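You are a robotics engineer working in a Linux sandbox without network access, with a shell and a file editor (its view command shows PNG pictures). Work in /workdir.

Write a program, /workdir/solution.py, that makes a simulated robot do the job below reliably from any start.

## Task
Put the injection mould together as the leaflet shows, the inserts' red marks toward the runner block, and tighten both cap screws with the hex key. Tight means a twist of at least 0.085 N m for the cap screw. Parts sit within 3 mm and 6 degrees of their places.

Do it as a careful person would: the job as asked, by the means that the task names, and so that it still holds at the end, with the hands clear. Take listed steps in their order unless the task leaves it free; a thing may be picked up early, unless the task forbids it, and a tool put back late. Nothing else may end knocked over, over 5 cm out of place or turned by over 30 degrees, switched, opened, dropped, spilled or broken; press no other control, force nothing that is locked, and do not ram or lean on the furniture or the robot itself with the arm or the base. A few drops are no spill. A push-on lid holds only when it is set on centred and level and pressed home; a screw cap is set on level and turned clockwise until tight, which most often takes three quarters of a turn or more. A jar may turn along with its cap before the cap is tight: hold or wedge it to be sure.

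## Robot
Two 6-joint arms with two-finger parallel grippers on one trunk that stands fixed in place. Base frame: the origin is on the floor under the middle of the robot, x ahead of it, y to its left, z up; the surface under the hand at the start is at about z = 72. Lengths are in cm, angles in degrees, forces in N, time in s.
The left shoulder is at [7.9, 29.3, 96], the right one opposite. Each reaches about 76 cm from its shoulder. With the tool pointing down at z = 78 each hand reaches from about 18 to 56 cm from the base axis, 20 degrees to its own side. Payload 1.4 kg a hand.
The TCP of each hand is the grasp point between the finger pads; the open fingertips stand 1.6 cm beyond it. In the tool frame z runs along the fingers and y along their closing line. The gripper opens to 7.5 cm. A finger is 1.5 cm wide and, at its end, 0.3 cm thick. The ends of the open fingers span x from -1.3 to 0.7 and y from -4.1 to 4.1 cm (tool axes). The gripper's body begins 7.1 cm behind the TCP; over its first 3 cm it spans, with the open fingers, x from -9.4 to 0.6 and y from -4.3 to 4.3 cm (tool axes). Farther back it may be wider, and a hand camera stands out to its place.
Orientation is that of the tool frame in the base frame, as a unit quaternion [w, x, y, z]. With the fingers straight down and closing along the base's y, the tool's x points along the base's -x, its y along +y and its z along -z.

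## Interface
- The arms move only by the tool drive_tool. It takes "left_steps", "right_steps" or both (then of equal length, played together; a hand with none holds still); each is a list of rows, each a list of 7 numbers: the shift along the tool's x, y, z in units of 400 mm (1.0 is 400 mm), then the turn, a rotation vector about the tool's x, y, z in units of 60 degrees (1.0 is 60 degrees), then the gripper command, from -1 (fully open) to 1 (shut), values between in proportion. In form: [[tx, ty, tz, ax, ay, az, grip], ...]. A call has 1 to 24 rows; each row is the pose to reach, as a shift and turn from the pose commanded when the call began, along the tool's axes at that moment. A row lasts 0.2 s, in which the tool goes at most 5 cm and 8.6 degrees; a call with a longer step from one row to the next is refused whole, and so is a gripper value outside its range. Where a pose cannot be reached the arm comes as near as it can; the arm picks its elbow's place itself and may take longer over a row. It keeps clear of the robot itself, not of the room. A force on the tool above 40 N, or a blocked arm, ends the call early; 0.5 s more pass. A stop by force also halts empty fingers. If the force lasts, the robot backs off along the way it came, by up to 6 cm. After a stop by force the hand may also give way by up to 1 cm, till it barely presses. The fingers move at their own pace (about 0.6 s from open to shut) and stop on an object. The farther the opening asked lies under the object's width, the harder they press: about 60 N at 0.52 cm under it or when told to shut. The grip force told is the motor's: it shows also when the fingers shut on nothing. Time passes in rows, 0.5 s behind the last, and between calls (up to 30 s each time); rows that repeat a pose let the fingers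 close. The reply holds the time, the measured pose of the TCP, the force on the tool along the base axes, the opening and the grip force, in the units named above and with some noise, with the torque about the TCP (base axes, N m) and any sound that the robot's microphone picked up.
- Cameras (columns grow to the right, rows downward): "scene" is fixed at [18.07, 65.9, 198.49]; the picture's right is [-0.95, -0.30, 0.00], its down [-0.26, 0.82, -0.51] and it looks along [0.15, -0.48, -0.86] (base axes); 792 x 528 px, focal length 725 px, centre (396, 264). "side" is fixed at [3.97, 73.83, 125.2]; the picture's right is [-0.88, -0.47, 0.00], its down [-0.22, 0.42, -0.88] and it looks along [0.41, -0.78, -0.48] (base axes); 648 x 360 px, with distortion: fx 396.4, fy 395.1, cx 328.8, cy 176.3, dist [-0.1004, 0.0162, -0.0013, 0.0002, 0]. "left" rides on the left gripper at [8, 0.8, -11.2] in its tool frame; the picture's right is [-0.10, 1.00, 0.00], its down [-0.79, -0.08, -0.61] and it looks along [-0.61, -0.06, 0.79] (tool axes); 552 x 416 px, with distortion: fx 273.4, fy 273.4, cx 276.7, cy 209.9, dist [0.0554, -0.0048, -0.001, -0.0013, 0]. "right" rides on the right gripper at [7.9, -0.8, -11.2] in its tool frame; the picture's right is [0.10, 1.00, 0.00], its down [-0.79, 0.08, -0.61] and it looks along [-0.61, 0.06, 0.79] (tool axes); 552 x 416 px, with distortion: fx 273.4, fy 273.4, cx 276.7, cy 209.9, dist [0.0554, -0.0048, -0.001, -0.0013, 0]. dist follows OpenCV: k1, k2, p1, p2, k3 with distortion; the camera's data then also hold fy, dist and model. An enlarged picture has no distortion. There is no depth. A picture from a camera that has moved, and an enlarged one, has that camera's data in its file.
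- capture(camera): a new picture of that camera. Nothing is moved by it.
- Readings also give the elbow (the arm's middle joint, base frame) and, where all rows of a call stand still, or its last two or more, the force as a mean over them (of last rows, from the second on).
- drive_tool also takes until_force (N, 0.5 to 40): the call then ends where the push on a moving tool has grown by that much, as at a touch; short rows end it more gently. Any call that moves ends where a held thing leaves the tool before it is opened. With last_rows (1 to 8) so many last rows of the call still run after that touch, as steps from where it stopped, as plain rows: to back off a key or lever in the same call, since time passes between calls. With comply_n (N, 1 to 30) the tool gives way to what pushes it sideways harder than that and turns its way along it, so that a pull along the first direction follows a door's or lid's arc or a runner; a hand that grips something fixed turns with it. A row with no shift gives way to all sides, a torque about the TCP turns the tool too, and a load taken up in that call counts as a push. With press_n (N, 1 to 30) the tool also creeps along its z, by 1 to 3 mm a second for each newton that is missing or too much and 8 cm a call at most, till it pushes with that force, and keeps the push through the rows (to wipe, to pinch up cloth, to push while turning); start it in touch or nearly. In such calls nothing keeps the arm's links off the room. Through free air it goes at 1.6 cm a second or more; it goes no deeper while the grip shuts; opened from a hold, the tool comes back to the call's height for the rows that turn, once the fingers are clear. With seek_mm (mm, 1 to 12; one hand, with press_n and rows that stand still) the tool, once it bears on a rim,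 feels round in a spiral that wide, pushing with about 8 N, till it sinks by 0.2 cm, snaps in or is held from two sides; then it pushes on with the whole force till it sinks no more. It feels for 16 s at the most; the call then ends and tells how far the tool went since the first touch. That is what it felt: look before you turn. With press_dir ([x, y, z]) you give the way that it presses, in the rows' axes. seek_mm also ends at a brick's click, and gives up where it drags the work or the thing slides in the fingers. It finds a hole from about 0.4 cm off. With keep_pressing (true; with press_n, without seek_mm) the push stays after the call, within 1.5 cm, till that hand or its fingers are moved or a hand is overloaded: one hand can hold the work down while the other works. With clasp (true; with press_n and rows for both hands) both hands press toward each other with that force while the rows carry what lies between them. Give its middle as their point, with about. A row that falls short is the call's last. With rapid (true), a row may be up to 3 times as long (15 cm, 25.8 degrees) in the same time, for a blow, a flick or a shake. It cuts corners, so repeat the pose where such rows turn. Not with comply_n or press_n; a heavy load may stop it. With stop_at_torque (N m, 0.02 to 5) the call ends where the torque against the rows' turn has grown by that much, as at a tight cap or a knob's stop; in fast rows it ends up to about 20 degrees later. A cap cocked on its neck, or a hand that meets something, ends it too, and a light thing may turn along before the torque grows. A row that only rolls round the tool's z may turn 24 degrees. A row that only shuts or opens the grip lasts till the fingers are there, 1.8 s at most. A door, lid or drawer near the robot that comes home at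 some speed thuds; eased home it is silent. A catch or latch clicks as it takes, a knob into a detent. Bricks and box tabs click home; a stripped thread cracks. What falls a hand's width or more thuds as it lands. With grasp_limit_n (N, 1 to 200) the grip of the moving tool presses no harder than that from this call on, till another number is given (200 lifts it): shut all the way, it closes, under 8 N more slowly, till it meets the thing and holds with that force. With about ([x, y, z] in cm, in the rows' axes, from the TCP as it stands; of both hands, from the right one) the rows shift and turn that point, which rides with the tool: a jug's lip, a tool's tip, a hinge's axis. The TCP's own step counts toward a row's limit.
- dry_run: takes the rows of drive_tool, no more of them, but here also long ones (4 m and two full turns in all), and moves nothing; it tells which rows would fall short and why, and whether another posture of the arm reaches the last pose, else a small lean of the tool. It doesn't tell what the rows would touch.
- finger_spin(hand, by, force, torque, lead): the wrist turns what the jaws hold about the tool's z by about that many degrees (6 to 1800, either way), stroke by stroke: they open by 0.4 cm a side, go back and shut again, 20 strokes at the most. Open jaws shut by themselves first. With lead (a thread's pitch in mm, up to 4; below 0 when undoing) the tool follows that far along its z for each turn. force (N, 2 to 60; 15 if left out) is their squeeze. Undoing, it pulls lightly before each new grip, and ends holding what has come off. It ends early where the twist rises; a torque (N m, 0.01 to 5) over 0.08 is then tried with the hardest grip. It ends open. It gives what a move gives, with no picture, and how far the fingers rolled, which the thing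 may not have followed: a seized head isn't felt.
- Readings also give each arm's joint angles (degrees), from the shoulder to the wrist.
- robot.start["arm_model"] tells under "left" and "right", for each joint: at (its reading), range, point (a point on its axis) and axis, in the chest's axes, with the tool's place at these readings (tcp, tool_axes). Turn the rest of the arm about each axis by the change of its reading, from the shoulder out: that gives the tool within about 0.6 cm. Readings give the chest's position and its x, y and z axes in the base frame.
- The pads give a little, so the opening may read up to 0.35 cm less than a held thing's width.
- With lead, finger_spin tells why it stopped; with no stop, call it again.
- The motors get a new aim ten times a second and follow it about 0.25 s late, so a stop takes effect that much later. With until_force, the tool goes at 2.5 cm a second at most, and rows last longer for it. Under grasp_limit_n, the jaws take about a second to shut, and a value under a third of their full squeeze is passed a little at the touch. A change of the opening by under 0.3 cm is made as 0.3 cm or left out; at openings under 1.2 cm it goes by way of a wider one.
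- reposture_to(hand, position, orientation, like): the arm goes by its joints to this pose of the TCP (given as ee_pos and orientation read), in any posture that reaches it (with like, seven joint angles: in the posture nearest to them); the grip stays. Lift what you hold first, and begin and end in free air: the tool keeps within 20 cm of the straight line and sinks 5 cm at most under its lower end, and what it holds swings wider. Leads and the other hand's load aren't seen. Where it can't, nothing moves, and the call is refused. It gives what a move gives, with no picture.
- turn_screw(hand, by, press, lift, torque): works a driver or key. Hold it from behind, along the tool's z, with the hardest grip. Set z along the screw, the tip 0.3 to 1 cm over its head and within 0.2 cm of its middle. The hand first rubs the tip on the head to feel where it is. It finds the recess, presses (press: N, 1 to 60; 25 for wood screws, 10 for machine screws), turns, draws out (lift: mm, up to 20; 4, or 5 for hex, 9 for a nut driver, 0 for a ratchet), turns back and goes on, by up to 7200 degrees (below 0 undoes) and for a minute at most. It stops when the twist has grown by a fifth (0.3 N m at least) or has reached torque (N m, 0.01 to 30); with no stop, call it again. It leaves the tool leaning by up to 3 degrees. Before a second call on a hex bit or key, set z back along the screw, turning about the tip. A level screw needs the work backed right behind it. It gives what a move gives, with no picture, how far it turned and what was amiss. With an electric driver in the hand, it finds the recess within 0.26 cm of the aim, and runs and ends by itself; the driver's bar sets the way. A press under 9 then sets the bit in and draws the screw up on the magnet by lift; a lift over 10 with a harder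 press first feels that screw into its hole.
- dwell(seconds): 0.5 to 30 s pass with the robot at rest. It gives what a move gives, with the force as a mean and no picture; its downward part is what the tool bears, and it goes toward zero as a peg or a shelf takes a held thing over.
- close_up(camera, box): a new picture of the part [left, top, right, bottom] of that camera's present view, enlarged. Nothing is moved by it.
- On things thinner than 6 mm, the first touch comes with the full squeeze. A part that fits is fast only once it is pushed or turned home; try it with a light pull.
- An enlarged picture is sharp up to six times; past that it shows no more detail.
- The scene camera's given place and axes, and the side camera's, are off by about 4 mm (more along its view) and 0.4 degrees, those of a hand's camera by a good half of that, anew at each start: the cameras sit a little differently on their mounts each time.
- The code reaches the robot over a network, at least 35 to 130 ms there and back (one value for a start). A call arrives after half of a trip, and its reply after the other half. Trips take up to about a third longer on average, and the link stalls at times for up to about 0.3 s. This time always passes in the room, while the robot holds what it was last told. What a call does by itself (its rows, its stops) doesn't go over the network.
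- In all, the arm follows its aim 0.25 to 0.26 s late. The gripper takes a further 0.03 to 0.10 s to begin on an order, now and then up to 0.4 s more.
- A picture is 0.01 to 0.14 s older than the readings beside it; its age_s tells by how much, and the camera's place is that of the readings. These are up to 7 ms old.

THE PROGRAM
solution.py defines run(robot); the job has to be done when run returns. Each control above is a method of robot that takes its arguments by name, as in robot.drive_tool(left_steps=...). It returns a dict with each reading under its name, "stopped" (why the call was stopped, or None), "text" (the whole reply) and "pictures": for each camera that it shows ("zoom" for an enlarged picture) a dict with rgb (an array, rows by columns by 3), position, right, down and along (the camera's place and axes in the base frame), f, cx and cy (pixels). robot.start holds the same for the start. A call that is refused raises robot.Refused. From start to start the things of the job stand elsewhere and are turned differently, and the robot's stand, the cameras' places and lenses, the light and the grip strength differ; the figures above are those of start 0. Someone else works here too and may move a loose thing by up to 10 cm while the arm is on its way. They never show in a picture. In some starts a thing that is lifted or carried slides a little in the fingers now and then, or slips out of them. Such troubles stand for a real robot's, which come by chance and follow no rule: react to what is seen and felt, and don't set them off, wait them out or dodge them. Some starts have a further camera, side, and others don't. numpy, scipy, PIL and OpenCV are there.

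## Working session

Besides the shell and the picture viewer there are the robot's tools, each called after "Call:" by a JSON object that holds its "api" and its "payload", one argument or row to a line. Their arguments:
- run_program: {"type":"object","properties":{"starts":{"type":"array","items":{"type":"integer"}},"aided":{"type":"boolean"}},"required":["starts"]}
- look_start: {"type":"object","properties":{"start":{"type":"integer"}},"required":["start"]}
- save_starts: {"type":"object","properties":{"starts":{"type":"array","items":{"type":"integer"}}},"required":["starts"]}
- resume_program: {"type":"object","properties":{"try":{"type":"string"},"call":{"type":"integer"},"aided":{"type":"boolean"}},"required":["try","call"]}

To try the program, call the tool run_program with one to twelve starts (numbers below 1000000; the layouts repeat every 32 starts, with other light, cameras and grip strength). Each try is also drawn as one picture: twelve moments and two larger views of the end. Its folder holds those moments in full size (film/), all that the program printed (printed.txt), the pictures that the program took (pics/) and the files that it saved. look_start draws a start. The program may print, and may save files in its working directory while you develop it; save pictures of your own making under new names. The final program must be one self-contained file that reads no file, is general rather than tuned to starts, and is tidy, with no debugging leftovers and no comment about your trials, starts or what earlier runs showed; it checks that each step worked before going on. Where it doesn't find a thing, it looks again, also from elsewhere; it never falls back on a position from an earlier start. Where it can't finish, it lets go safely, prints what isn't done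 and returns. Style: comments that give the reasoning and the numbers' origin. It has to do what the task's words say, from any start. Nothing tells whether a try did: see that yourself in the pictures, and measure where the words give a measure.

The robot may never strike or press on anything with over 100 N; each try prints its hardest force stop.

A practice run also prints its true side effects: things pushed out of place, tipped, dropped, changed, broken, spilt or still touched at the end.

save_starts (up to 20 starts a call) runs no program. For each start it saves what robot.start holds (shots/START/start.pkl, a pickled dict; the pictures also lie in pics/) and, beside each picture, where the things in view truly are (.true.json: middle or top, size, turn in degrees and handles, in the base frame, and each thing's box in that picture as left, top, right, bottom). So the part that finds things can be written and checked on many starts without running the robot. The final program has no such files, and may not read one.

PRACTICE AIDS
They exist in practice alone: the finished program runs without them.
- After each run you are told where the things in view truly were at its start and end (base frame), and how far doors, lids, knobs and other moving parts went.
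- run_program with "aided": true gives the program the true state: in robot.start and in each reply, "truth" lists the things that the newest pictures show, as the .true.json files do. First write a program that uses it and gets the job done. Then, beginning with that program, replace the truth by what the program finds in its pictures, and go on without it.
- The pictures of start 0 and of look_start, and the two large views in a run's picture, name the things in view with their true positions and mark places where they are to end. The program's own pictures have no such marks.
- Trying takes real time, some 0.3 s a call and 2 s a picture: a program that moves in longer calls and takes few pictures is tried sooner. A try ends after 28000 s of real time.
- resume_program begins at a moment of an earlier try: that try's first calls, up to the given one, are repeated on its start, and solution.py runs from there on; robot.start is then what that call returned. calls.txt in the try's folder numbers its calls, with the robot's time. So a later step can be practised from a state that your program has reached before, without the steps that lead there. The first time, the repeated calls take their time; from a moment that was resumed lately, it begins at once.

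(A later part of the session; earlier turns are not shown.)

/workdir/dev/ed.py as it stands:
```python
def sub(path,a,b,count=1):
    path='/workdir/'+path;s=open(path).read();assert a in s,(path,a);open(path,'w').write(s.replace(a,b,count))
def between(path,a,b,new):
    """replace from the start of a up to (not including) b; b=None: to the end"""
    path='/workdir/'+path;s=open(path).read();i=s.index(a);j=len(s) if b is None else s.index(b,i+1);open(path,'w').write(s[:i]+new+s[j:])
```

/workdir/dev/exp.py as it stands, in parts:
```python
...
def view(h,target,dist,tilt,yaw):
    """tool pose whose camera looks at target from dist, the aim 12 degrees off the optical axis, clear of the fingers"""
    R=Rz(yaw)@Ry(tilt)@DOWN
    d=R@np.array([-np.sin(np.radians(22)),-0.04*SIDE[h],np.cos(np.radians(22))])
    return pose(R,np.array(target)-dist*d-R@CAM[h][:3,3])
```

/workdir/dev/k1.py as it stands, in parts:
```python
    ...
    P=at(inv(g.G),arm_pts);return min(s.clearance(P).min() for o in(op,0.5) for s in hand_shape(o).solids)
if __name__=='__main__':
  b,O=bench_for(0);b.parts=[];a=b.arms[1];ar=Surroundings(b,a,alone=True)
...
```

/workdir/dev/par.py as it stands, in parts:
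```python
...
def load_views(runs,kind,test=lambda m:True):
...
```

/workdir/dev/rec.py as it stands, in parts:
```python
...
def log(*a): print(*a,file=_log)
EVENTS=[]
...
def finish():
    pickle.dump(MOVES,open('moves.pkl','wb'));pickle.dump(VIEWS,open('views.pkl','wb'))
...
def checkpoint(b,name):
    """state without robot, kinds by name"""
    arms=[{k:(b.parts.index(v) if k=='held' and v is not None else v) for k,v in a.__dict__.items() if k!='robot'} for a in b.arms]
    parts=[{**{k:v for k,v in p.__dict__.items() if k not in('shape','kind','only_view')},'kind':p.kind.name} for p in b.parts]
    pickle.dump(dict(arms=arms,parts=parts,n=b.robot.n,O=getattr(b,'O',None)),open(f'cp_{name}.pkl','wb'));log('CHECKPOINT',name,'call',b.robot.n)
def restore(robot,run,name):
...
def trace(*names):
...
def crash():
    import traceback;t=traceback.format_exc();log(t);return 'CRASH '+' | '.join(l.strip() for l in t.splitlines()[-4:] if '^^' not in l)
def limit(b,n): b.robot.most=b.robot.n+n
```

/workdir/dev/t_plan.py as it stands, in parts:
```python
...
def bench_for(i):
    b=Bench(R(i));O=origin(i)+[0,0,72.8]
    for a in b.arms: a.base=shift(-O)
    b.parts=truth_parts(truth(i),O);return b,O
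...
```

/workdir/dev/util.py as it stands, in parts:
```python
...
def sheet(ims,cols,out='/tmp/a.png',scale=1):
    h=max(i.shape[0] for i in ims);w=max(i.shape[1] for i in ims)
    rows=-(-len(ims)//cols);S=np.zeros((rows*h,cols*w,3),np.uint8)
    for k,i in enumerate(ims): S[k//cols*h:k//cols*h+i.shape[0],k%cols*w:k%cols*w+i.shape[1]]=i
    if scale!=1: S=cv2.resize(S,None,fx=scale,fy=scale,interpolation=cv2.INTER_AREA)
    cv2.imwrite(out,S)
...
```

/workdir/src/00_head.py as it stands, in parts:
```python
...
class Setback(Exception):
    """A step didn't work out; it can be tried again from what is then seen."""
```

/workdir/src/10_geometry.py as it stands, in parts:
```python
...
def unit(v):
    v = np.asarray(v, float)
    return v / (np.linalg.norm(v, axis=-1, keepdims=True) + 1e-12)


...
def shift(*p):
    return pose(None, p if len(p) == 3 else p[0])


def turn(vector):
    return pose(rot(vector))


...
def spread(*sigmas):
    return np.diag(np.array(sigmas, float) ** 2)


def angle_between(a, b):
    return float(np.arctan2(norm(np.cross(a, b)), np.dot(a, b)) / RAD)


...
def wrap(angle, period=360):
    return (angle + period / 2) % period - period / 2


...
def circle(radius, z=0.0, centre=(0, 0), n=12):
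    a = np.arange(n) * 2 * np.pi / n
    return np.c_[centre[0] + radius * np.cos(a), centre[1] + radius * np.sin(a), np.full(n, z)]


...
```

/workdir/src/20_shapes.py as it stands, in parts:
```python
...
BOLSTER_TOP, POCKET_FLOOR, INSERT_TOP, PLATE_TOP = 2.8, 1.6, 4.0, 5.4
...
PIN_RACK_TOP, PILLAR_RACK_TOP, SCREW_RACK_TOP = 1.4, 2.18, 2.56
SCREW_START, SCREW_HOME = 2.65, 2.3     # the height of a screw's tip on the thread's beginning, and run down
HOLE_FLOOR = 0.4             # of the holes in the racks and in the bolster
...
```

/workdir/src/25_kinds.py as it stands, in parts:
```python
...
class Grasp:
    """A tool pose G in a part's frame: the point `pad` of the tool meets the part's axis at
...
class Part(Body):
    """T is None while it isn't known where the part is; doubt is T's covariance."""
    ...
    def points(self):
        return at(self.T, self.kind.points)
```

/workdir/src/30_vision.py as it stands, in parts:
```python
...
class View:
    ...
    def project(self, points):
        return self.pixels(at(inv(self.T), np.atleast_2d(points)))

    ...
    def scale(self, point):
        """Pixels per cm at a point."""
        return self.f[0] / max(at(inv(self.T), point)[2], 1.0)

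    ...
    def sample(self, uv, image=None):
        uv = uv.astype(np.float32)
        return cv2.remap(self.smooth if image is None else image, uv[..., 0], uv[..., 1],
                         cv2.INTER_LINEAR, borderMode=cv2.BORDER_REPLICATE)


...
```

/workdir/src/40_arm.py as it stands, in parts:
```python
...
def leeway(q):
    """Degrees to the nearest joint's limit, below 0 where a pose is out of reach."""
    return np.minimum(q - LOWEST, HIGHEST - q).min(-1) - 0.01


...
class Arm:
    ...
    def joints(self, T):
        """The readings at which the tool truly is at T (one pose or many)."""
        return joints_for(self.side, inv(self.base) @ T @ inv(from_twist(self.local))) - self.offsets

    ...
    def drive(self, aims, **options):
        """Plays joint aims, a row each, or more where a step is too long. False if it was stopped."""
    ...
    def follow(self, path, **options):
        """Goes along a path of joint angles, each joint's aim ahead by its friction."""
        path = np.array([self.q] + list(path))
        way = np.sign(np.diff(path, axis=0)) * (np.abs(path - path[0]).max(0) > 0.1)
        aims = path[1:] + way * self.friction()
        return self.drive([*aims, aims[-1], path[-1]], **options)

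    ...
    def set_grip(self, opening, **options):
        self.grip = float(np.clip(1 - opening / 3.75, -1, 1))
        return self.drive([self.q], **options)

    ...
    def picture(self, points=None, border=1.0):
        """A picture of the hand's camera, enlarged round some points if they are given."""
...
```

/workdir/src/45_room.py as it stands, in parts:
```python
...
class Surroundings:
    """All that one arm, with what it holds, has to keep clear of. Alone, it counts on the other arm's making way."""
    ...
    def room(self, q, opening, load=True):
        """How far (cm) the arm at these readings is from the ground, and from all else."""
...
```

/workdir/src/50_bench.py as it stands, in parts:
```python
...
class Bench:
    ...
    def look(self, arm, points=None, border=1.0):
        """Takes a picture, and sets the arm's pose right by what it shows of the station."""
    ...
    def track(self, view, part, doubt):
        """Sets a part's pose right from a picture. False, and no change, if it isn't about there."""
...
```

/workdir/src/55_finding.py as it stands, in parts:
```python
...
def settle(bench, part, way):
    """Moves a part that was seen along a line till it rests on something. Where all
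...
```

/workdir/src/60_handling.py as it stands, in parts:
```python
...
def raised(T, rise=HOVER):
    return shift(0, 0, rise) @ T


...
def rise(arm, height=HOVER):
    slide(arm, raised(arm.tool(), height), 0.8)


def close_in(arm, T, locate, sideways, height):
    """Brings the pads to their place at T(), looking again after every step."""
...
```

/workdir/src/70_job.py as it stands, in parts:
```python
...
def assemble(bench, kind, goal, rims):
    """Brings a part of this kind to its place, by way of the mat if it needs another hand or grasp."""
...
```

```bash
cd /workdir; sed -n 1,96p dev/par.py | head -60; ./p - <<'E'
from par import *
vs=load_views('029_start0','cap screw')
print(len(vs),type(vs[0]))
E
```

```text
from lib import *
from scipy.optimize import least_squares
def parfit(views,T0s,make,P,firm=None,cam=None,rounds=4,first=50,names=None):
    """views: list of View; T0s: body pose per view; make(P)->Shape; each view's body pose is free"""
    P=dict(P);names=names or list(P);Ts=list(T0s)
    for it in range(rounds):
        sh=make(P);rows=[]
        for i,v in enumerate(views):
            b=Body(sh,Ts[i],weights(2,2,2,4,4,4) if firm is None else firm)
            if it==0 and first:
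                d,sc=best_shift(v,[Outline(v,b,[])],first);b.T=shift(v.T[:3,:2]@d/v.scale(b.T[:3,3]))@b.T
            fit(v,[b],None,reach=14 if it==0 else 6);Ts[i]=b.T
            o=v.outlines[0];o.search(8 if it<2 else 3);gaps,tr=o.residuals(4 if it<2 else 1.2);_,Jb=o.slopes()
            eye=at(inv(b.T),v.T[:3,3]);E0=sh.seen_from(eye)
            idx=np.array([np.abs(E0[:,:3]-e[:3]).sum(1).argmin() for e in o.edges]);Jp=[]
            for n in names:
                Q=dict(P);Q[n]+=1e-5;E1=make(Q).seen_from(eye)
                if len(E1)!=len(E0): Q[n]-=2e-5;E1=make(Q).seen_from(eye);sg=-1
                else: sg=1
                Jp.append(((E1[idx,:3]-E0[idx,:3])*sg/1e-5*Jb[:,:3]).sum(1))
            rows.append((np.array(Jp).T,Jb,gaps,tr,b))
        H=np.eye(len(names))*1.;g=np.zeros(len(names))
        for Jp,Jb,gaps,tr,b in rows:
            A=(Jb.T*tr)@Jb+b.firm;Bm=(Jp.T*tr)@Jb;H+=(Jp.T*tr)@Jp-Bm@np.linalg.solve(A,Bm.T);g+=(Jp.T*tr)@gaps-Bm@np.linalg.solve(A,(Jb.T*tr)@gaps)
        d=np.linalg.solve(H,g);sd=np.sqrt(np.diag(np.linalg.inv(H)))
        for n,x in zip(names,d): P[n]+=x
    print({n:'%.3f+-%.3f'%(P[n],s) for n,s in zip(names,sd)},[round(r[4].match,2) for r in rows])
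    return P,Ts
def logs(run,tag):
    out=[]
    for f in sorted(glob.glob(f'/workdir/runs/{run}_start*/log.pkl')):
        s=int(f.split('start')[1].split('/')[0]);out+=[(s,View(l[2]),l) for l in pickle.load(open(f,'rb')) if l[0]==tag]
    return out
def tpose(s,name,k=0):
    t=sorted([t for t in truth(s) if t['name']==name],key=lambda t:t['centre'][0])[k]
    return pose(rot(t['yaw']*Z),np.array(t['centre'])-[0,0,t['size'][2]/2])
def parfit2(views,model,P,prior,reaches=(20,12,8,5,4,3,3),quiet=False):
    """model(P,i)->(Shape,T); prior: name->sigma (names not listed stay fixed)"""
    P0=dict(P);P=dict(P);names=list(prior)
    for reach in reaches:
        H=np.diag([1/prior[n]**2 for n in names]);g=H@np.array([P0[n]-P[n] for n in names]);ms=[]
        for i,v in enumerate(views):
            sh,T=model(P,i);b=Body(sh,T);o=Outline(v,b,[]);v.outlines=[o]
            if not len(o.edges): continue
            o.search(reach);gaps,tr=o.residuals(max(1,reach*.4));o.good=(np.abs(gaps)<1.3)&(tr>.25);ms.append(round(o.good.mean(),2))
            eye=at(inv(T),v.T[:3,3]);E0=sh.seen_from(eye);idx=np.array([np.abs(E0[:,:3]-e[:3]).sum(1).argmin() for e in o.edges]);J=[]
            u0=v.project(at(T,E0[idx,:3]))
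            for n in names:
                for e in(1e-4,-1e-4):
                    Q=dict(P);Q[n]+=e;s1,T1=model(Q,i);E1=s1.seen_from(at(inv(T1),v.T[:3,3]))
                    if len(E1)==len(E0): break
                J.append(((v.project(at(T1,E1[idx,:3]))-u0)*o.direction).sum(1)/e)
            J=np.array(J).T;H+=(J.T*tr)@J;g+=(J.T*tr)@gaps
        d=np.linalg.solve(H,g);sd=np.sqrt(np.diag(np.linalg.inv(H)))
        for n,x in zip(names,d): P[n]+=x
    if not quiet: print(' '.join('%s=%.3f(%.3f)'%(n,P[n],s) for n,s in zip(names,sd)));print('match',[float(m) for m in ms])
    return P
from util import loadpic
def pic_files(d):
    calls=[int(l.split()[0]) for l in open(d+'/calls.txt') if l.split()[-1] in('capture','close_up')]bash:  6429 Killed                     ./p - <<'E'
from par import *
vs=load_views('029_start0','cap screw')
print(len(vs),type(vs[0]))
E
```

```bash
cd /workdir; sed -n 60,96p dev/par.py; cat dev/util.py; ls runs/029_start0/pics | head -5;  ls runs/029_start0/pics | wc -l; tail -5 runs/029_start0/calls.txt; du -sh runs; df -h /workdir | tail -1
```

```text
    calls=[int(l.split()[0]) for l in open(d+'/calls.txt') if l.split()[-1] in('capture','close_up')]
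    fs=sorted(glob.glob(d+'/pics/*.png'),key=lambda f:int(f.split('/')[-1].split('_')[0]))
    return dict(zip(calls[::-1],fs[::-1]))
def load_views(runs,kind,test=lambda m:True):
    out=[]
    for d in [d for r in runs for d in sorted(glob.glob(f'/workdir/runs/{r}*'))]:
        if not glob.glob(d+'/views.pkl'): continue
        last=None;files=pic_files(d)
        for m in sorted(pickle.load(open(d+'/views.pkl','rb')),key=lambda m:(m['call'] or 0,-m.get('match',0))):
            if m['kind']==kind and m['call']!=last and test(m):
                f=[files[m['call']]] if m['call'] in files else None;last=m['call']
                if not f: continue
                v=View(loadpic(f[0]),m['T']);v.hiders=[Body(hand_shape(round(m['opening'],1)),m['hiders'][0],.12)];v.meta=m;v.run=d[-11:];out.append(v)
    return out
def shapefit(views,make,P,prior,doubt,reaches=(6,4,3,3),others=(),show=0):
    """each view's pose is free within doubt (about the tracked pose); make(P)->Shape"""
    P0=dict(P);P=dict(P);names=list(prior);tie=np.linalg.inv(doubt);Ts=[v.meta['P'] for v in views]
    for reach in reaches:
        H=np.diag([1/prior[n]**2 for n in names]);g=H@np.array([P0[n]-P[n] for n in names]);ms=[];sh=make(P);back=[]
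        for i,v in enumerate(views):
            b=Body(sh,Ts[i]);o=Outline(v,b,list(others));v.outlines=[o]
            if len(o.edges)<10: continue
            o.search(reach);gaps,tr=o.residuals(max(1,reach*.4));o.good=(np.abs(gaps)<1.3)&(tr>.25);ms.append(o.good.mean())
            Jb=o.slopes()[1];eye=at(inv(b.T),v.T[:3,3]);E0=sh.seen_from(eye);idx=np.array([np.abs(E0[:,:3]-e[:3]).sum(1).argmin() for e in o.edges]);J=[]
            for n in names:
                for e in(1e-5,-1e-5):
                    Q=dict(P);Q[n]+=e;E1=make(Q).seen_from(eye)
                    if len(E1)==len(E0): break
                J.append(((E1[idx,:3]-E0[idx,:3])/e*Jb[:,:3]).sum(1))
            J=np.array(J).T;A=(Jb.T*tr)@Jb+tie;B=(J.T*tr)@Jb;gb=(Jb.T*tr)@gaps-tie@twist(inv(v.meta['P'])@Ts[i])
            H+=(J.T*tr)@J-B@np.linalg.solve(A,B.T);g+=(J.T*tr)@gaps-B@np.linalg.solve(A,gb);back.append((i,A,B,gb))
        d=np.linalg.solve(H,g);sd=np.sqrt(np.diag(np.linalg.inv(H)))
        for n,x in zip(names,d): P[n]+=x
        for i,A,B,gb in back: Ts[i]=Ts[i]@from_twist(np.linalg.solve(A,gb-B.T@d))
    print(len(views),' '.join('%s=%.3f(%.3f)'%(n,P[n],s) for n,s in zip(names,sd)),'match %.2f'%np.mean(ms))
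    if show: sheet([draw(v) for v in views[::max(1,len(views)//show)][:show]],3)
    return P,Ts
import json,glob,pickle,numpy as np,cv2
def start(i): return pickle.load(open(f'/workdir/shots/{i}/start.pkl','rb'))
def truth(i):
    seen={}
    for f in glob.glob(f'/workdir/shots/{i}/pics/*.true.json'):
        for t in json.load(open(f))['things']: seen[(t['name'],tuple(t['centre']))]=t
    return list(seen.values())
def origin(i):
    b=[t for t in truth(i) if t['name']=='brass sprue pin'][0]['centre']
    return np.array([b[0]-2.0,b[1]-25.1,0])   # nominal bolster centre
def Kof(p): return np.array([[p['f'],0,p['cx']],[0,p.get('fy',p['f']),p['cy']],[0,0,1.]])
def Rof(p): return np.array([p['right'],p['down'],p['along']],float)
def ray(p,uv):
    n=cv2.undistortPoints(np.float64(uv).reshape(-1,1,2),Kof(p),np.array(p.get('dist',[0.]*5),float)).reshape(-1,2)
    d=np.c_[n,np.ones(len(n))]@Rof(p); return d/np.linalg.norm(d,axis=1)[:,None]
def proj(p,X):
    c=(np.atleast_2d(X)-np.array(p['position']))@Rof(p).T
    return cv2.projectPoints(c,np.zeros(3),np.zeros(3),Kof(p),np.array(p.get('dist',[0.]*5),float))[0].reshape(-1,2)
def tri(rays):
    A=np.zeros((3,3));b=np.zeros(3)
    for o,d in rays:
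        M=np.eye(3)-np.outer(d,d);A+=M;b+=M@o
    x=np.linalg.solve(A,b)
    return x,[round(float(np.linalg.norm(np.cross(x-o,d))),2) for o,d in rays]
def loadpic(path):
    p=json.load(open(path.replace('.png','.json'))); p['rgb']=cv2.imread(path)[:,:,::-1]; return p
def sheet(ims,cols,out='/tmp/a.png',scale=1):
    h=max(i.shape[0] for i in ims);w=max(i.shape[1] for i in ims)
    rows=-(-len(ims)//cols);S=np.zeros((rows*h,cols*w,3),np.uint8)
    for k,i in enumerate(ims): S[k//cols*h:k//cols*h+i.shape[0],k%cols*w:k%cols*w+i.shape[1]]=i
    if scale!=1: S=cv2.resize(S,None,fx=scale,fy=scale,interpolation=cv2.INTER_AREA)
    cv2.imwrite(out,S)
COL=[(200,0,0),(0,0,220),(0,150,0),(0,140,255),(160,0,160),(120,120,0),(0,0,0),(128,128,128)]
def plot(series,title='',w=520,h=330,dots=True):
    im=np.full((h,w,3),255,np.uint8)
    X=np.concatenate([np.asarray(s[0],float) for s in series]);Y=np.concatenate([np.asarray(s[1],float) for s in series])
    x0,x1,y0,y1=X.min(),X.max()+1e-9,Y.min(),Y.max()+1e-9
    f=lambda x,y:(int(45+(x-x0)/(x1-x0)*(w-55)),int(h-22-(y-y0)/(y1-y0)*(h-42)))
    def ticks(a,b):
        s=10**np.floor(np.log10((b-a)/3));s*=[m for m in(1,2,5,10) if (b-a)/(s*m)<8][0];return np.arange(np.ceil(a/s)*s,b,s)
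    for t in ticks(x0,x1): cv2.line(im,f(t,y0),f(t,y1),(225,)*3);cv2.putText(im,'%g'%round(t,4),(f(t,y0)[0]-8,h-6),0,0.38,(0,0,0))
    for t in ticks(y0,y1): cv2.line(im,f(x0,t),f(x1,t),(225,)*3);cv2.putText(im,'%g'%round(t,4),(2,f(x0,t)[1]+4),0,0.38,(0,0,0))
    for k,s in enumerate(series):
        P=[f(x,y) for x,y in zip(s[0],s[1])]
        if len(s)<3: cv2.polylines(im,[np.array(P)],False,COL[k%8],1,cv2.LINE_AA)
        if dots: [cv2.circle(im,p,2,COL[k%8],-1) for p in P]
    cv2.putText(im,title,(50,13),0,0.45,(0,0,0));return im
1101_zoom.json
1101_zoom.png
1104_right.json
1104_right.png
1107_zoom.json
150
1204 1498.8 s drive_tool
1205 1498.9 s capture
1206 1500.3 s drive_tool
1207 1501.8 s drive_tool
1208 1501.9 s close_up
2.3G	runs
/dev/vda        252G  3.9G   78G   5% /
```

```bash
cd /workdir; cat > dev/h1.py <<'E'
from par import *
def hexa(view,top,show=False):
    g=np.arange(-.5,.501,.0125);x,y=np.meshgrid(g,g);P=np.c_[x.ravel(),y.ravel(),0*x.ravel()]+top
    im=cv2.GaussianBlur(view.sample(view.project(P).reshape(*x.shape,2)).mean(2),(0,0),1.2)
    gy,gx=np.gradient(im);s=gx+1j*gy;p=x+1j*y
    w=np.abs(s)*(np.abs(np.abs(p)-.285)<.075)*(np.abs(np.cos(np.angle(s)-np.angle(p)))>.8)
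    v=(w**2*np.exp(6j*np.angle(s))).sum()/(w**2).sum()
    return np.angle(v)/6/RAD,abs(v),im
if __name__=='__main__':
    vs=load_views(sys.argv[1:],'cap screw',lambda m:m['ok'] and not m['held'] and m['P'][2,2]>.9);ims=[]
    for v in vs:
        a,c,im=hexa(v,at(v.meta['P'],(0,0,3.7)));print(v.meta['n'],round(a),round(c,2),round(v.scale(v.meta['P'][:3,3])),end=' | ')
        im=cv2.resize(np.clip(im*4,0,255).astype(np.uint8),None,fx=2,fy=2);im=cv2.cvtColor(im,cv2.COLOR_GRAY2BGR);cv2.putText(im,f"{v.meta['n']} {a:.0f} {c:.2f}",(2,12),0,.45,(0,255,0));ims.append(im)
    sheet(ims[:50],10)
E
./p dev/h1.py 029_start0
```

```text
2 15 0.18 51 | 4 14 0.32 82 | 5 11 0.42 85 | 6 13 0.33 83 | 7 10 0.38 83 | 8 11 0.38 84 | 9 11 0.34 83 | 10 11 0.38 84 | 12 18 0.19 51 | 14 15 0.34 82 | 15 12 0.35 85 | 16 10 0.2 83 | 17 10 0.22 83 | 18 12 0.19 83 | 19 13 0.24 83 | 20 10 0.18 83 | 21 14 0.16 83 | 22 12 0.17 83 | 23 14 0.27 83 | 24 14 0.26 83 | 26 19 0.21 51 | 28 15 0.26 82 | 29 9 0.39 84 | 30 9 0.4 85 | 31 12 0.27 83 | 32 10 0.42 83 | 33 9 0.29 84 | 35 18 0.19 51 | 37 12 0.24 83 | 38 13 0.41 84 | 39 8 0.29 84 | 40 8 0.39 84 | 41 9 0.28 84 | 42 9 0.32 83 | 43 9 0.3 83 | 45 15 0.16 51 | 47 12 0.24 82 | 48 12 0.4 84 | 49 11 0.4 84 | 50 12 0.43 84 | 51 11 0.31 83 | 52 10 0.28 83 | 53 14 0.32 82 | 54 10 0.33 82 | 55 11 0.34 83 | 56 10 0.3 82 | 57 11 0.3 83 | 58 9 0.3 83 | 59 13 0.33 83 | 61 18 0.22 51 | 63 15 0.28 82 | 64 11 0.4 85 | 65 12 0.33 85 | 66 11 0.33 85 | 67 12 0.2 84 | 68 11 0.22 83 | 69 11 0.24 84 | 70 10 0.28 84 | 71 11 0.26 83 | 72 10 0.22 83 | 74 22 0.18 51 | 
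```

View /tmp/a.png

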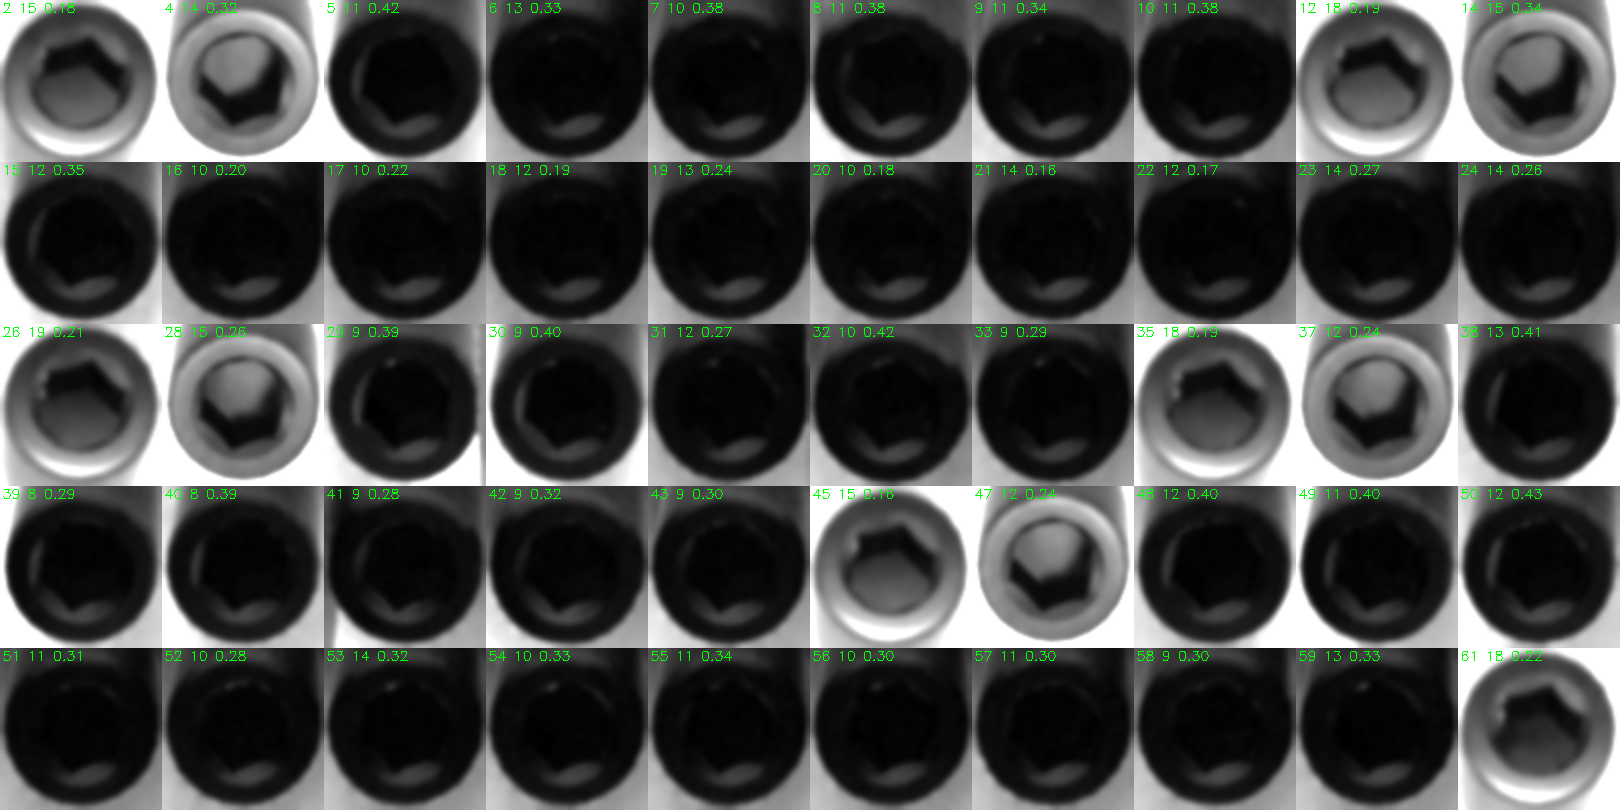

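```bash
cd /workdir; cat > dev/h2.py <<'E'
from par import *
def hexa(view,top,R,far,pw):
    g=np.arange(-.4,.401,.0125);x,y=np.meshgrid(g,g);P=np.c_[x.ravel(),y.ravel(),0*x.ravel()]+top
    im=cv2.GaussianBlur(view.sample(view.project(P).reshape(*x.shape,2)).mean(2),(0,0),1.2)
    gy,gx=np.gradient(im);s=gx+1j*gy;p=x+1j*y;d=unit((top-view.T[:3,3])[:2])
    w=np.abs(s)**pw*(np.abs(p)<R)*(x*d[0]+y*d[1]>far)
    v=(w*np.exp(6j*np.angle(s))).sum()/w.sum()
    return np.angle(v)/6/RAD,abs(v)
vs=load_views(['029_start0'],'cap screw',lambda m:m['ok'] and not m['held'] and m['P'][2,2]>.9)
lit=np.array([v.meta['n'] in(2,4,12,14,26,28,35,37,45,47,61,63,74) for v in vs])
for R in(.26,.3,.34):
  for far in(-.1,0):
    for pw in(1,2):
        r=np.array([hexa(v,at(v.meta['P'],(0,0,3.7)),R,far,pw) for v in vs]);print(R,far,pw,'lit',r[lit].mean(0),r[lit].std(0),'dark',r[~lit].mean(0),r[~lit].std(0))
E
./p dev/h2.py
```

```text
0.26 -0.1 1 lit [14.85  0.46] [1.34 0.06] dark [13.56  0.34] [1.35 0.09]
0.26 -0.1 2 lit [14.72  0.56] [1.47 0.06] dark [13.3   0.55] [1.5 0.1]
0.26 0 1 lit [14.17  0.55] [1.4  0.07] dark [13.49  0.37] [1.47 0.08]
0.26 0 2 lit [14.36  0.63] [1.73 0.08] dark [13.24  0.55] [1.59 0.1 ]
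0.3 -0.1 1 lit [14.53  0.4 ] [1.29 0.05] dark [9.78 0.22] [2.12 0.11]
0.3 -0.1 2 lit [14.36  0.48] [1.67 0.06] dark [9.13 0.36] [1.61 0.13]
0.3 0 1 lit [14.02  0.47] [1.53 0.06] dark [9.6  0.23] [2.02 0.1 ]
0.3 0 2 lit [14.07  0.53] [2.04 0.08] dark [8.96 0.35] [1.55 0.12]
0.34 -0.1 1 lit [14.45  0.33] [1.51 0.04] dark [8.9  0.17] [2.6  0.08]
0.34 -0.1 2 lit [14.47  0.4 ] [2.09 0.04] dark [8.94 0.3 ] [1.78 0.11]
0.34 0 1 lit [13.78  0.39] [1.33 0.04] dark [8.4  0.18] [2.33 0.08]
0.34 0 2 lit [13.86  0.46] [1.89 0.05] dark [8.45 0.29] [1.6 0.1]
```

```bash
cd /workdir; cat > src/65_screws.py <<'E'
# ---------------------------------------------------------------- running the screws down

THREAD = 360 * (SCREW_START - SCREW_HOME) / 0.1       # degrees to go, at a pitch of 1 mm
LIGHT_GRIP = 7       # N; the pads then slip on a screw's head at about 0.03 N m, a third of "tight"


def recess_angle(bench, view, screw):
    """The heading of the flats in a screw's recess, or None if they don't show. The recess's
    far walls and floor have edges in six directions, so the picture's slopes are averaged sixfold."""
    before = screw.T
    if not bench.track(view, screw, spread(0.08, 0.08, 0.2, 0.3, 0.3, 1)):
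        return None
    top, screw.T = at(screw.T, SCREW_LENGTH * Z), before
    x, y = np.meshgrid(*[np.linspace(-0.4, 0.4, 65)] * 2)
    grid = np.dstack([x, y, 0 * x])
    grey = view.sample(view.project(top + grid.reshape(-1, 3)).reshape(65, 65, 2)).mean(2)
    slope = np.dstack(np.gradient(cv2.GaussianBlur(grey, (0, 0), 1.2))) @ (1j, 1)
    far = grid @ unit((top - view.T[:3, 3]) * (1, 1, 0)) > -0.05
    weight = np.abs(slope) ** 2 * far * (np.hypot(x, y) < 0.26)
    mean = (weight * np.exp(6j * np.angle(slope))).sum() / (weight.sum() + 1e-9)
    return np.angle(mean) / RAD / 6 if abs(mean) > 0.25 else None


def clockwise_turns(bench, arm, place, G):
    """The longest run of turns about the upright through a place, 5 degrees apart and
    clockwise, in which the tool at G is well within reach and the arm is clear of all."""
    turns = np.array([shift(place) @ turn(angle * Z) for angle in range(240, -181, -5)])
    q, around = arm.joints(turns @ G), Surroundings(bench, arm, alone=True)
    free = [leeway(at_turn) > 3 and at_turn[2] > 36 and min(around.room(arm.joints(raised(T @ G, 2)), 1.0, load=False)) > 0.5
            for at_turn, T in zip(q, turns)]
    runs = [list(run) for good, run in itertools.groupby(range(len(turns)), free.__getitem__) if good]
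    return turns[max(runs, key=len, default=[])]


def finger_stroke(bench, arm, screw):
    """The tool's poses for one stroke, the fingertips just over the plate. A far screw needs a leaning hand.
    A stroke is an odd multiple of 30 degrees, so that the hexagon shows whether the screw has followed."""
    best = []
    for lean in (0, 15, 25, 35):
        G = Grasp(1.0, 0.14 + 0.3 * np.sin(lean * RAD), (0.3 if lean else 0.05, 0, 1.6), lean=-lean).G
        turns = clockwise_turns(bench, arm, (*screw.T[:2, 3], PLATE_TOP), G)
        count = (len(turns) - 7) // 12 * 12 + 7
        if count > len(best):
            best = turns[(len(turns) - count) // 2:][:count] @ G
    if len(best) == 0:
        raise Setback("a cap screw is out of reach")
    return best


def twirl(bench, arm, screw, stroke, force):
    """One stroke of the fingers on a screw's head."""
    def locate():
        bench.look(arm, screw.points()[-30:], 2.5)
    close_in(arm, lambda: raised(stroke[0], 1.3), locate, 0.2, 0.5)
    close_in(arm, lambda: stroke[0], locate, 0.2, 0.13)
    arm.set_grip(0, grasp_limit_n=force)
    for _ in range(6):       # the squeeze overshoots at the touch
        arm.drive([arm.q] * 3)
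        if arm.reply[arm.name + "_grip_force"] < 1.4 * force:
            break
    held = abs(arm.opening - 0.95) < 0.2
    if held:
        arm.follow(arm.joints(stroke[1:]))
    arm.set_grip(2.0, grasp_limit_n=200)
    rise(arm, 2.5)
    return held


def run_down(bench):
    """Turns both screws in with the fingertips till they are snug. They stand beyond the inserts that carry
    the plate, so one that got far ahead would lever the plate up: the one that is behind is turned next."""
    arm, screws = bench.arms[1], [p for p in bench.parts if p.kind is SCREW]
    strokes = {screw: finger_stroke(bench, arm, screw) for screw in screws}
    turned, angles, hitches = dict.fromkeys(screws, 0), dict.fromkeys(screws), dict.fromkeys(screws, 0)
    arm.set_grip(2.0)
    while screws:
        screw = min(screws, key=turned.get)
        stroke, before = strokes[screw], angles[screw]
        bench.go(arm, raised(stroke[0], 2.5))
        bench.look(arm)
        angles[screw] = angle = recess_angle(bench, arm.picture(screw.points()), screw)
        stuck = None not in (angle, before) and abs(wrap(angle - before, 60)) < 12
        if stuck:
            turned[screw] -= 5 * (len(stroke) - 1)
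            hitches[screw] += 1
        screw.T = shift(*screw.T[:2, 3], max(SCREW_START - turned[screw] / 3600, SCREW_HOME))
        # The thread may take up to a turn to begin.
        if (stuck and turned[screw] > THREAD - 300) or turned[screw] > THREAD + 600:
            screws.remove(screw)
        elif hitches[screw] > 5:
            raise Setback("a cap screw doesn't run down")
        elif twirl(bench, arm, screw, stroke, LIGHT_GRIP + 3 * hitches[screw]):
            turned[screw] += 5 * (len(stroke) - 1)
        else:
            angles[screw], hitches[screw] = None, hitches[screw] + 1
E
./p - <<'E'
from ed import *
sub('src/20_shapes.py','SCREW_START, SCREW_HOME = 2.65, 2.3 ','SCREW_LENGTH = 3.7\nSCREW_START, SCREW_HOME = 2.67, 2.3 ')
E
cat > dev/k3.py <<'E'
from t_plan import *
for i in (0,1,2,4,6,7,9,10,12,21,23,27):
    b,O=bench_for(i)
    done=[]
    for kind,g,_ in STEPS[:15]: p=Part(kind,raised(g,-kind.drop));p.fitted=True;done.append(p)
    b.parts=done;a=b.arms[1];t=time.time();s=f'{i} {O[:2]}'
    for p in done[-2:]:
        st=finger_stroke(b,a,p);q=a.joints(st);s+=f' | {5*(len(st)-1)} lean {angle_between(-Z,st[0][:3,2]):.0f} elbow {q[:,2].min():.0f} roll {q[0,5]:.0f} {q[-1,5]:.0f}'
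    print(s,round(time.time()-t,1))
print(SCREW.points[-30:,2])
E
./p dev/k3.py
```

```text
0 [ 39.5 -14.5] | 210 lean 0 elbow 99 roll 98 -97 | 210 lean 0 elbow 79 roll 100 -98 0.2
1 [ 44.5 -24.5] | 210 lean 0 elbow 86 roll 101 -96 | 210 lean 0 elbow 78 roll 101 -97 0.2
2 [ 44.5 -14.5] | 210 lean 0 elbow 82 roll 101 -96 | 210 lean 0 elbow 59 roll 99 -100 0.2
4 [ 44.5 -19.5] | 210 lean 0 elbow 85 roll 98 -99 | 210 lean 0 elbow 70 roll 100 -98 0.2
6 [39.5 -9.5] | 210 lean 0 elbow 94 roll 101 -95 | 210 lean 0 elbow 65 roll 100 -99 0.2
7 [44.5 -4.5] | 210 lean 0 elbow 68 roll 98 -100 | 210 lean 15 elbow 45 roll 106 -106 0.2
9 [ 49.5 -14.5] | 210 lean 0 elbow 60 roll 98 -100 | 210 lean 15 elbow 54 roll 108 -103 0.2
10 [44.5 -9.5] | 210 lean 0 elbow 77 roll 100 -98 | 210 lean 0 elbow 39 roll 99 -100 0.2
12 [ 39.5 -19.5] | 210 lean 0 elbow 102 roll 102 -93 | 210 lean 0 elbow 89 roll 101 -96 0.2
21 [49.5 -9.5] | 210 lean 0 elbow 53 roll 102 -97 | 150 lean 15 elbow 45 roll 77 -72 0.2
23 [39.5 -4.5] | 210 lean 0 elbow 87 roll 100 -97 | 210 lean 0 elbow 45 roll 100 -99 0.2
27 [ 39.5 -24.5] | 210 lean 0 elbow 103 roll 100 -95 | 210 lean 0 elbow 96 roll 103 -93 0.2
[3.1  3.1  3.1  3.1  3.1  3.1  3.1  3.1  3.1  3.1  3.1  3.1  3.69 3.69 3.69 3.69 3.69 3.69 3.69 3.69 3.69 3.69 3.69 3.69 0.02 0.11 3.1  3.1  3.7  3.7 ]
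```

```bash
cd /workdir; ./p - <<'E'
from ed import *
sub('src/65_screws.py','screw.points()[-30:], 2.5)','at(screw.T, circle(0.5, SCREW_LENGTH)), 3.0)')
E
cat > solution.py <<'E'
import sys; sys.path.insert(0,'/workdir/dev')
import rec;from rec import *
rec.trace('take','fit_in','lay_down','line_up','try_rim','back_off','press_down','let_go','recover','search','watch','second_look');from rec import *
def tr(r): return [(t['centre'],t['yaw']) for t in r.get('truth',[]) if t['name'] in('cap screw','mould plate')]
_ra=lib.recess_angle
def ra(b,v,s):
    r=_ra(b,v,s);log('RECESS',s.T[:3,3],r,tr(b.robot.last),b.robot.time);return r
lib.recess_angle=ra
_sg=Arm.set_grip
def sg(a,o,**k):
    log('  grip before',a.reply[a.name+'_grip_force'],a.opening);return _sg(a,o,**k)
Arm.set_grip=sg
def run(robot):
    b=restore(robot,'023_start0','13');out=''
    rec.limit(b,900)
    try:
        for p in b.parts:
            if p.kind is SCREW and not p.fitted: settle(b,p,Z)
        assemble(b,*STEPS[14]);checkpoint(b,'14')
        run_down(b);checkpoint(b,'down')
        for k in(15,16): assemble(b,*STEPS[k]);checkpoint(b,str(k))
    except Setback as e: out+=f' SETBACK {e}'
    except Exception: out+=crash()
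    finally: finish();print(out,EVENTS)
E
```

```text
(no output)
```

Call:
{"api": "resume_program", "payload": {
  "try": "023_start0",
  "call": 1017,
  "aided": true
}}

```text
start 0: the program ran to its end; ended at 2112 s after 613 calls; force stops 0; side effects: none; picture: runs/031_start0/film.png
truly, at the start (base frame, cm): guide pillar middle [49.0, 24.5, 76.0], turned -90.0 degrees; guide pillar middle [49.0, 20.0, 76.0], turned -90.0 degrees; guide pillar middle [49.0, 15.5, 76.0], turned -90.0 degrees; guide pillar middle [49.0, 11.0, 76.0], turned -90.0 degrees; brass sprue pin middle [41.5, 10.6, 74.9], turned -90.0 degrees; runner block middle [53.2, 7.0, 74.0], turned -175.0 degrees; cavity insert middle [34.0, 34.3, 73.2], turned -102.0 degrees; cavity insert middle [54.4, 21.2, 74.0], turned -73.0 degrees; core pin middle [30.2, 8.7, 74.1], turned 115.0 degrees; core pin middle [54.7, 30.9, 73.3], turned -41.0 degrees; core pin middle [31.3, 25.0, 74.1], turned -170.0 degrees; core pin middle [22.0, 5.7, 73.3], turned 125.0 degrees; mould plate middle [52.6, -28.0, 73.5], turned 85.0 degrees; sprue bush middle [32.0, -45.0, 75.4], turned -90.0 degrees; locating ring middle [28.1, -63.5, 72.5], turned 159.0 degrees; cap screw middle [54.1, -47.0, 73.2], turned 37.0 degrees
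truly, at the end (base frame, cm): guide pillar middle [37.9, -5.5, 76.2], turned 150.0 degrees; guide pillar middle [41.1, -5.6, 76.2], turned -36.0 degrees; cavity insert middle [39.4, -18.1, 75.6], turned -90.0 degrees; core pin middle [38.6, -10.2, 76.7], turned 25.0 degrees; core pin middle [40.3, -10.2, 76.7], turned -124.0 degrees; core pin middle [38.6, -18.8, 76.7], turned -162.0 degrees; core pin middle [40.2, -18.8, 76.7], turned 108.0 degrees; mould plate middle [39.5, -14.5, 77.5], turned 89.0 degrees; sprue bush middle [39.4, -14.6, 78.2], turned 21.0 degrees; locating ring middle [39.4, -14.6, 78.7], turned -112.0 degrees; cap screw middle [39.5, -7.5, 76.9], turned -92.0 degrees; cap screw middle [39.4, -21.5, 76.9], turned -20.0 degrees; mould bolster middle [39.4, -14.5, 74.2], turned -90.0 degrees; mould board middle [40.0, -14.5, 73.7], turned -90.0 degrees; leaflet middle [71.0, -11.2, 85.3], turned -92.0 degrees
 []
```

```bash
cd /workdir; cat runs/031_start0/printed.txt; grep -E "RECESS|STOP|CHECK|PRINT" runs/031_start0/log.txt; grep "grip before" runs/031_start0/log.txt | awk '{printf "%s/%s ",$3,$4}'
```

```text
 []
CHECKPOINT 14 call 1070
RECESS [-0.05 -6.97  2.8 ] -18.457434574567458 [([39.4, -14.6, 77.5], 90.0), ([39.4, -7.5, 77.3], -24.0), ([39.4, -21.5, 77.3], 42.0)] 1356.4
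RECESS [-0.03  7.02  2.67] -25.370375238876914 [([39.4, -14.6, 77.5], 90.0), ([39.4, -7.5, 77.3], -24.0)] 1395.9
RECESS [-0.05 -6.97  2.67] 10.323790257495213 [([39.3, -14.5, 77.5], 90.0), ([39.4, -7.5, 77.3], 129.0), ([39.4, -21.5, 77.3], -170.0)] 1435.5
RECESS [-0.03  7.02  2.67] 9.438111663376102 [([39.3, -14.5, 77.5], 90.0), ([39.4, -7.5, 77.3], 129.0)] 1476.8
RECESS [-0.05 -6.97  2.61] -11.654047587228183 [([39.3, -14.4, 77.5], 90.0), ([39.4, -7.5, 77.2], -83.0), ([39.4, -21.5, 77.2], -11.0)] 1521.3
RECESS [-0.03  7.02  2.61] -24.457503809024672 [([39.4, -14.5, 77.5], 89.0), ([39.4, -7.5, 77.2], -83.0)] 1558.9
RECESS [-0.05 -6.97  2.55] 17.43367641420267 [([39.4, -14.4, 77.5], 90.0), ([39.4, -7.5, 77.2], 72.0), ([39.4, -21.5, 77.2], 137.0)] 1598.3
RECESS [-0.03  7.02  2.55] 10.739355663777639 [([39.4, -14.5, 77.5], 89.0), ([39.4, -7.5, 77.2], 72.0)] 1639.7
RECESS [-0.05 -6.97  2.5 ] -5.4592554434971055 [([39.4, -14.5, 77.5], 90.0), ([39.4, -7.5, 77.1], -134.0), ([39.4, -21.5, 77.1], -66.0)] 1671.8
RECESS [-0.03  7.02  2.5 ] -13.5797757992315 [([39.4, -14.5, 77.5], 89.0), ([39.4, -7.5, 77.1], -134.0)] 1712.4
RECESS [-0.05 -6.97  2.44] 25.40734318271598 [([39.4, -14.5, 77.5], 90.0), ([39.4, -7.5, 77.1], 23.0), ([39.4, -21.5, 77.1], 87.0)] 1751.0
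RECESS [-0.03  7.02  2.44] 21.508070538228083 [([39.4, -14.5, 77.5], 89.0), ([39.4, -7.5, 77.1], 23.0)] 1789.0
RECESS [-0.05 -6.97  2.38] 2.2880818987580365 [([39.4, -14.5, 77.5], 90.0), ([39.4, -7.5, 77.0], 179.0), ([39.4, -21.5, 77.0], -118.0)] 1828.0
RECESS [-0.03  7.02  2.38] -2.5793820116461412 [([39.5, -14.5, 77.5], 89.0), ([39.4, -7.5, 77.0], 179.0)] 1874.7
RECESS [-0.05 -6.97  2.32] -20.261742108156945 [([39.5, -14.5, 77.5], 90.0), ([39.5, -7.5, 76.9], -31.0), ([39.4, -21.5, 76.9], 41.0)] 1921.6
RECESS [-0.03  7.02  2.32] 27.732448860502714 [([39.5, -14.5, 77.5], 90.0), ([39.5, -7.5, 76.9], -31.0)] 1965.0
RECESS [-0.05 -6.97  2.3 ] -19.58090089967947 [([39.5, -14.5, 77.5], 89.0), ([39.5, -7.5, 76.9], -92.0), ([39.4, -21.5, 76.9], -20.0)] 2003.3
RECESS [-0.03  7.02  2.3 ] 26.923561289301286 [([39.5, -14.5, 77.5], 89.0), ([39.5, -7.5, 76.9], -92.0)] 2006.0
CHECKPOINT down call 1540
CHECKPOINT 15 call 1589
CHECKPOINT 16 call 1630
0.1/2.79 0.2/2.81 60.2/0.84 0.2/2.25 0.1/1.93 22.2/0.86 0.1/1.97 30.0/0.84 0.0/1.95 32.9/0.86 0.9/1.97 28.0/0.88 0.1/1.97 8.2/0.92 0.5/2.04 9.2/0.88 0.1/1.97 9.3/0.9 0.0/1.99 7.7/0.94 0.0/2.06 9.8/0.94 0.0/2.04 10.9/0.88 0.0/1.99 9.3/0.88 0.1/1.99 38.9/0.86 0.0/1.95 20.0/0.88 0.6/1.99 22.6/0.88 0.3/1.97 31.9/0.88 0.2/1.97 29.3/0.86 0.1/1.95 0.1/4.37 60.3/2.46 0.1/4.37 0.1/6.55 58.4/4.39 
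```

```bash
cd /workdir
cat > solution.py <<'E'
import sys; sys.path.insert(0,'/workdir/dev')
import rec;from rec import *
def run(robot):
    b=restore(robot,'028_start0','round');out=''
    rec.limit(b,300)
    try:
        a=b.arms[1];g=lambda:'%.0f/%.2f'%(a.reply['right_grip_force'],a.opening)
        for o,lim in [(0,7)]*4+[(0,3)]*3+[(.95,200),(.9,200),(.9,200),(.85,200),(.85,200),(.85,200),(.8,200),(.8,200),(.7,200),(.8,7),(.8,7),(.7,7),(.7,7),(.6,7),(.6,7)]:
            a.set_grip(o,grasp_limit_n=lim);s=[g()]
            for k in range(3): a.drive([a.q]*3);s.append(g())
            log(o,lim,*s);a.set_grip(2.0,grasp_limit_n=200)
    except Setback as e: out+=f' SETBACK {e}'
    except Exception: out+=crash()
    finally: finish();print(out,EVENTS)
E
```

```text
(no output)
```

Call:
{"api": "resume_program", "payload": {
  "try": "028_start0",
  "call": 1034,
  "aided": true
}}

```text
start 0: the program ran to its end; ended at 1429 s after 111 calls; force stops 0; side effects: none; picture: runs/032_start0/film.png
truly, at the start (base frame, cm): guide pillar middle [49.0, 24.5, 76.0], turned -90.0 degrees; guide pillar middle [49.0, 20.0, 76.0], turned -90.0 degrees; guide pillar middle [49.0, 15.5, 76.0], turned -90.0 degrees; guide pillar middle [49.0, 11.0, 76.0], turned -90.0 degrees; brass sprue pin middle [41.5, 10.6, 74.9], turned -90.0 degrees; runner block middle [53.2, 7.0, 74.0], turned -175.0 degrees; cavity insert middle [34.0, 34.3, 73.2], turned -102.0 degrees; cavity insert middle [54.4, 21.2, 74.0], turned -73.0 degrees; core pin middle [30.2, 8.7, 74.1], turned 115.0 degrees; core pin middle [54.7, 30.9, 73.3], turned -41.0 degrees; core pin middle [31.3, 25.0, 74.1], turned -170.0 degrees; core pin middle [22.0, 5.7, 73.3], turned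 125.0 degrees; mould plate middle [52.6, -28.0, 73.5], turned 85.0 degrees; sprue bush middle [32.0, -45.0, 75.4], turned -90.0 degrees; locating ring middle [28.1, -63.5, 72.5], turned 159.0 degrees; cap screw middle [54.1, -47.0, 73.2], turned 37.0 degrees
truly, at the end (base frame, cm): guide pillar middle [37.9, -5.5, 76.2], turned 149.0 degrees; guide pillar middle [37.8, -23.5, 76.2], turned -85.0 degrees; guide pillar middle [41.0, -5.5, 76.2], turned -31.0 degrees; guide pillar middle [41.0, -23.5, 76.2], turned -121.0 degrees; core pin middle [38.5, -10.2, 76.7], turned 24.0 degrees; core pin middle [40.2, -10.2, 76.7], turned -123.0 degrees; core pin middle [38.6, -18.8, 76.7], turned -162.0 degrees; core pin middle [40.2, -18.8, 76.7], turned 109.0 degrees; mould plate middle [39.4, -14.6, 77.5], turned 90.0 degrees; sprue bush middle [32.0, -45.0, 75.4], turned -90.0 degrees; locating ring middle [28.1, -63.5, 72.5], turned 159.0 degrees; cap screw middle [39.4, -21.5, 77.3], turned 38.0 degrees; mould bolster middle [39.4, -14.5, 74.2], turned -90.0 degrees; mould board middle [40.0, -14.5, 73.7], turned -90.0 degrees; hex key middle [40.3, -43.5, 74.4], turned -90.0 degrees; leaflet middle [71.0, -11.2, 85.3], turned -92.0 degrees
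 []
```

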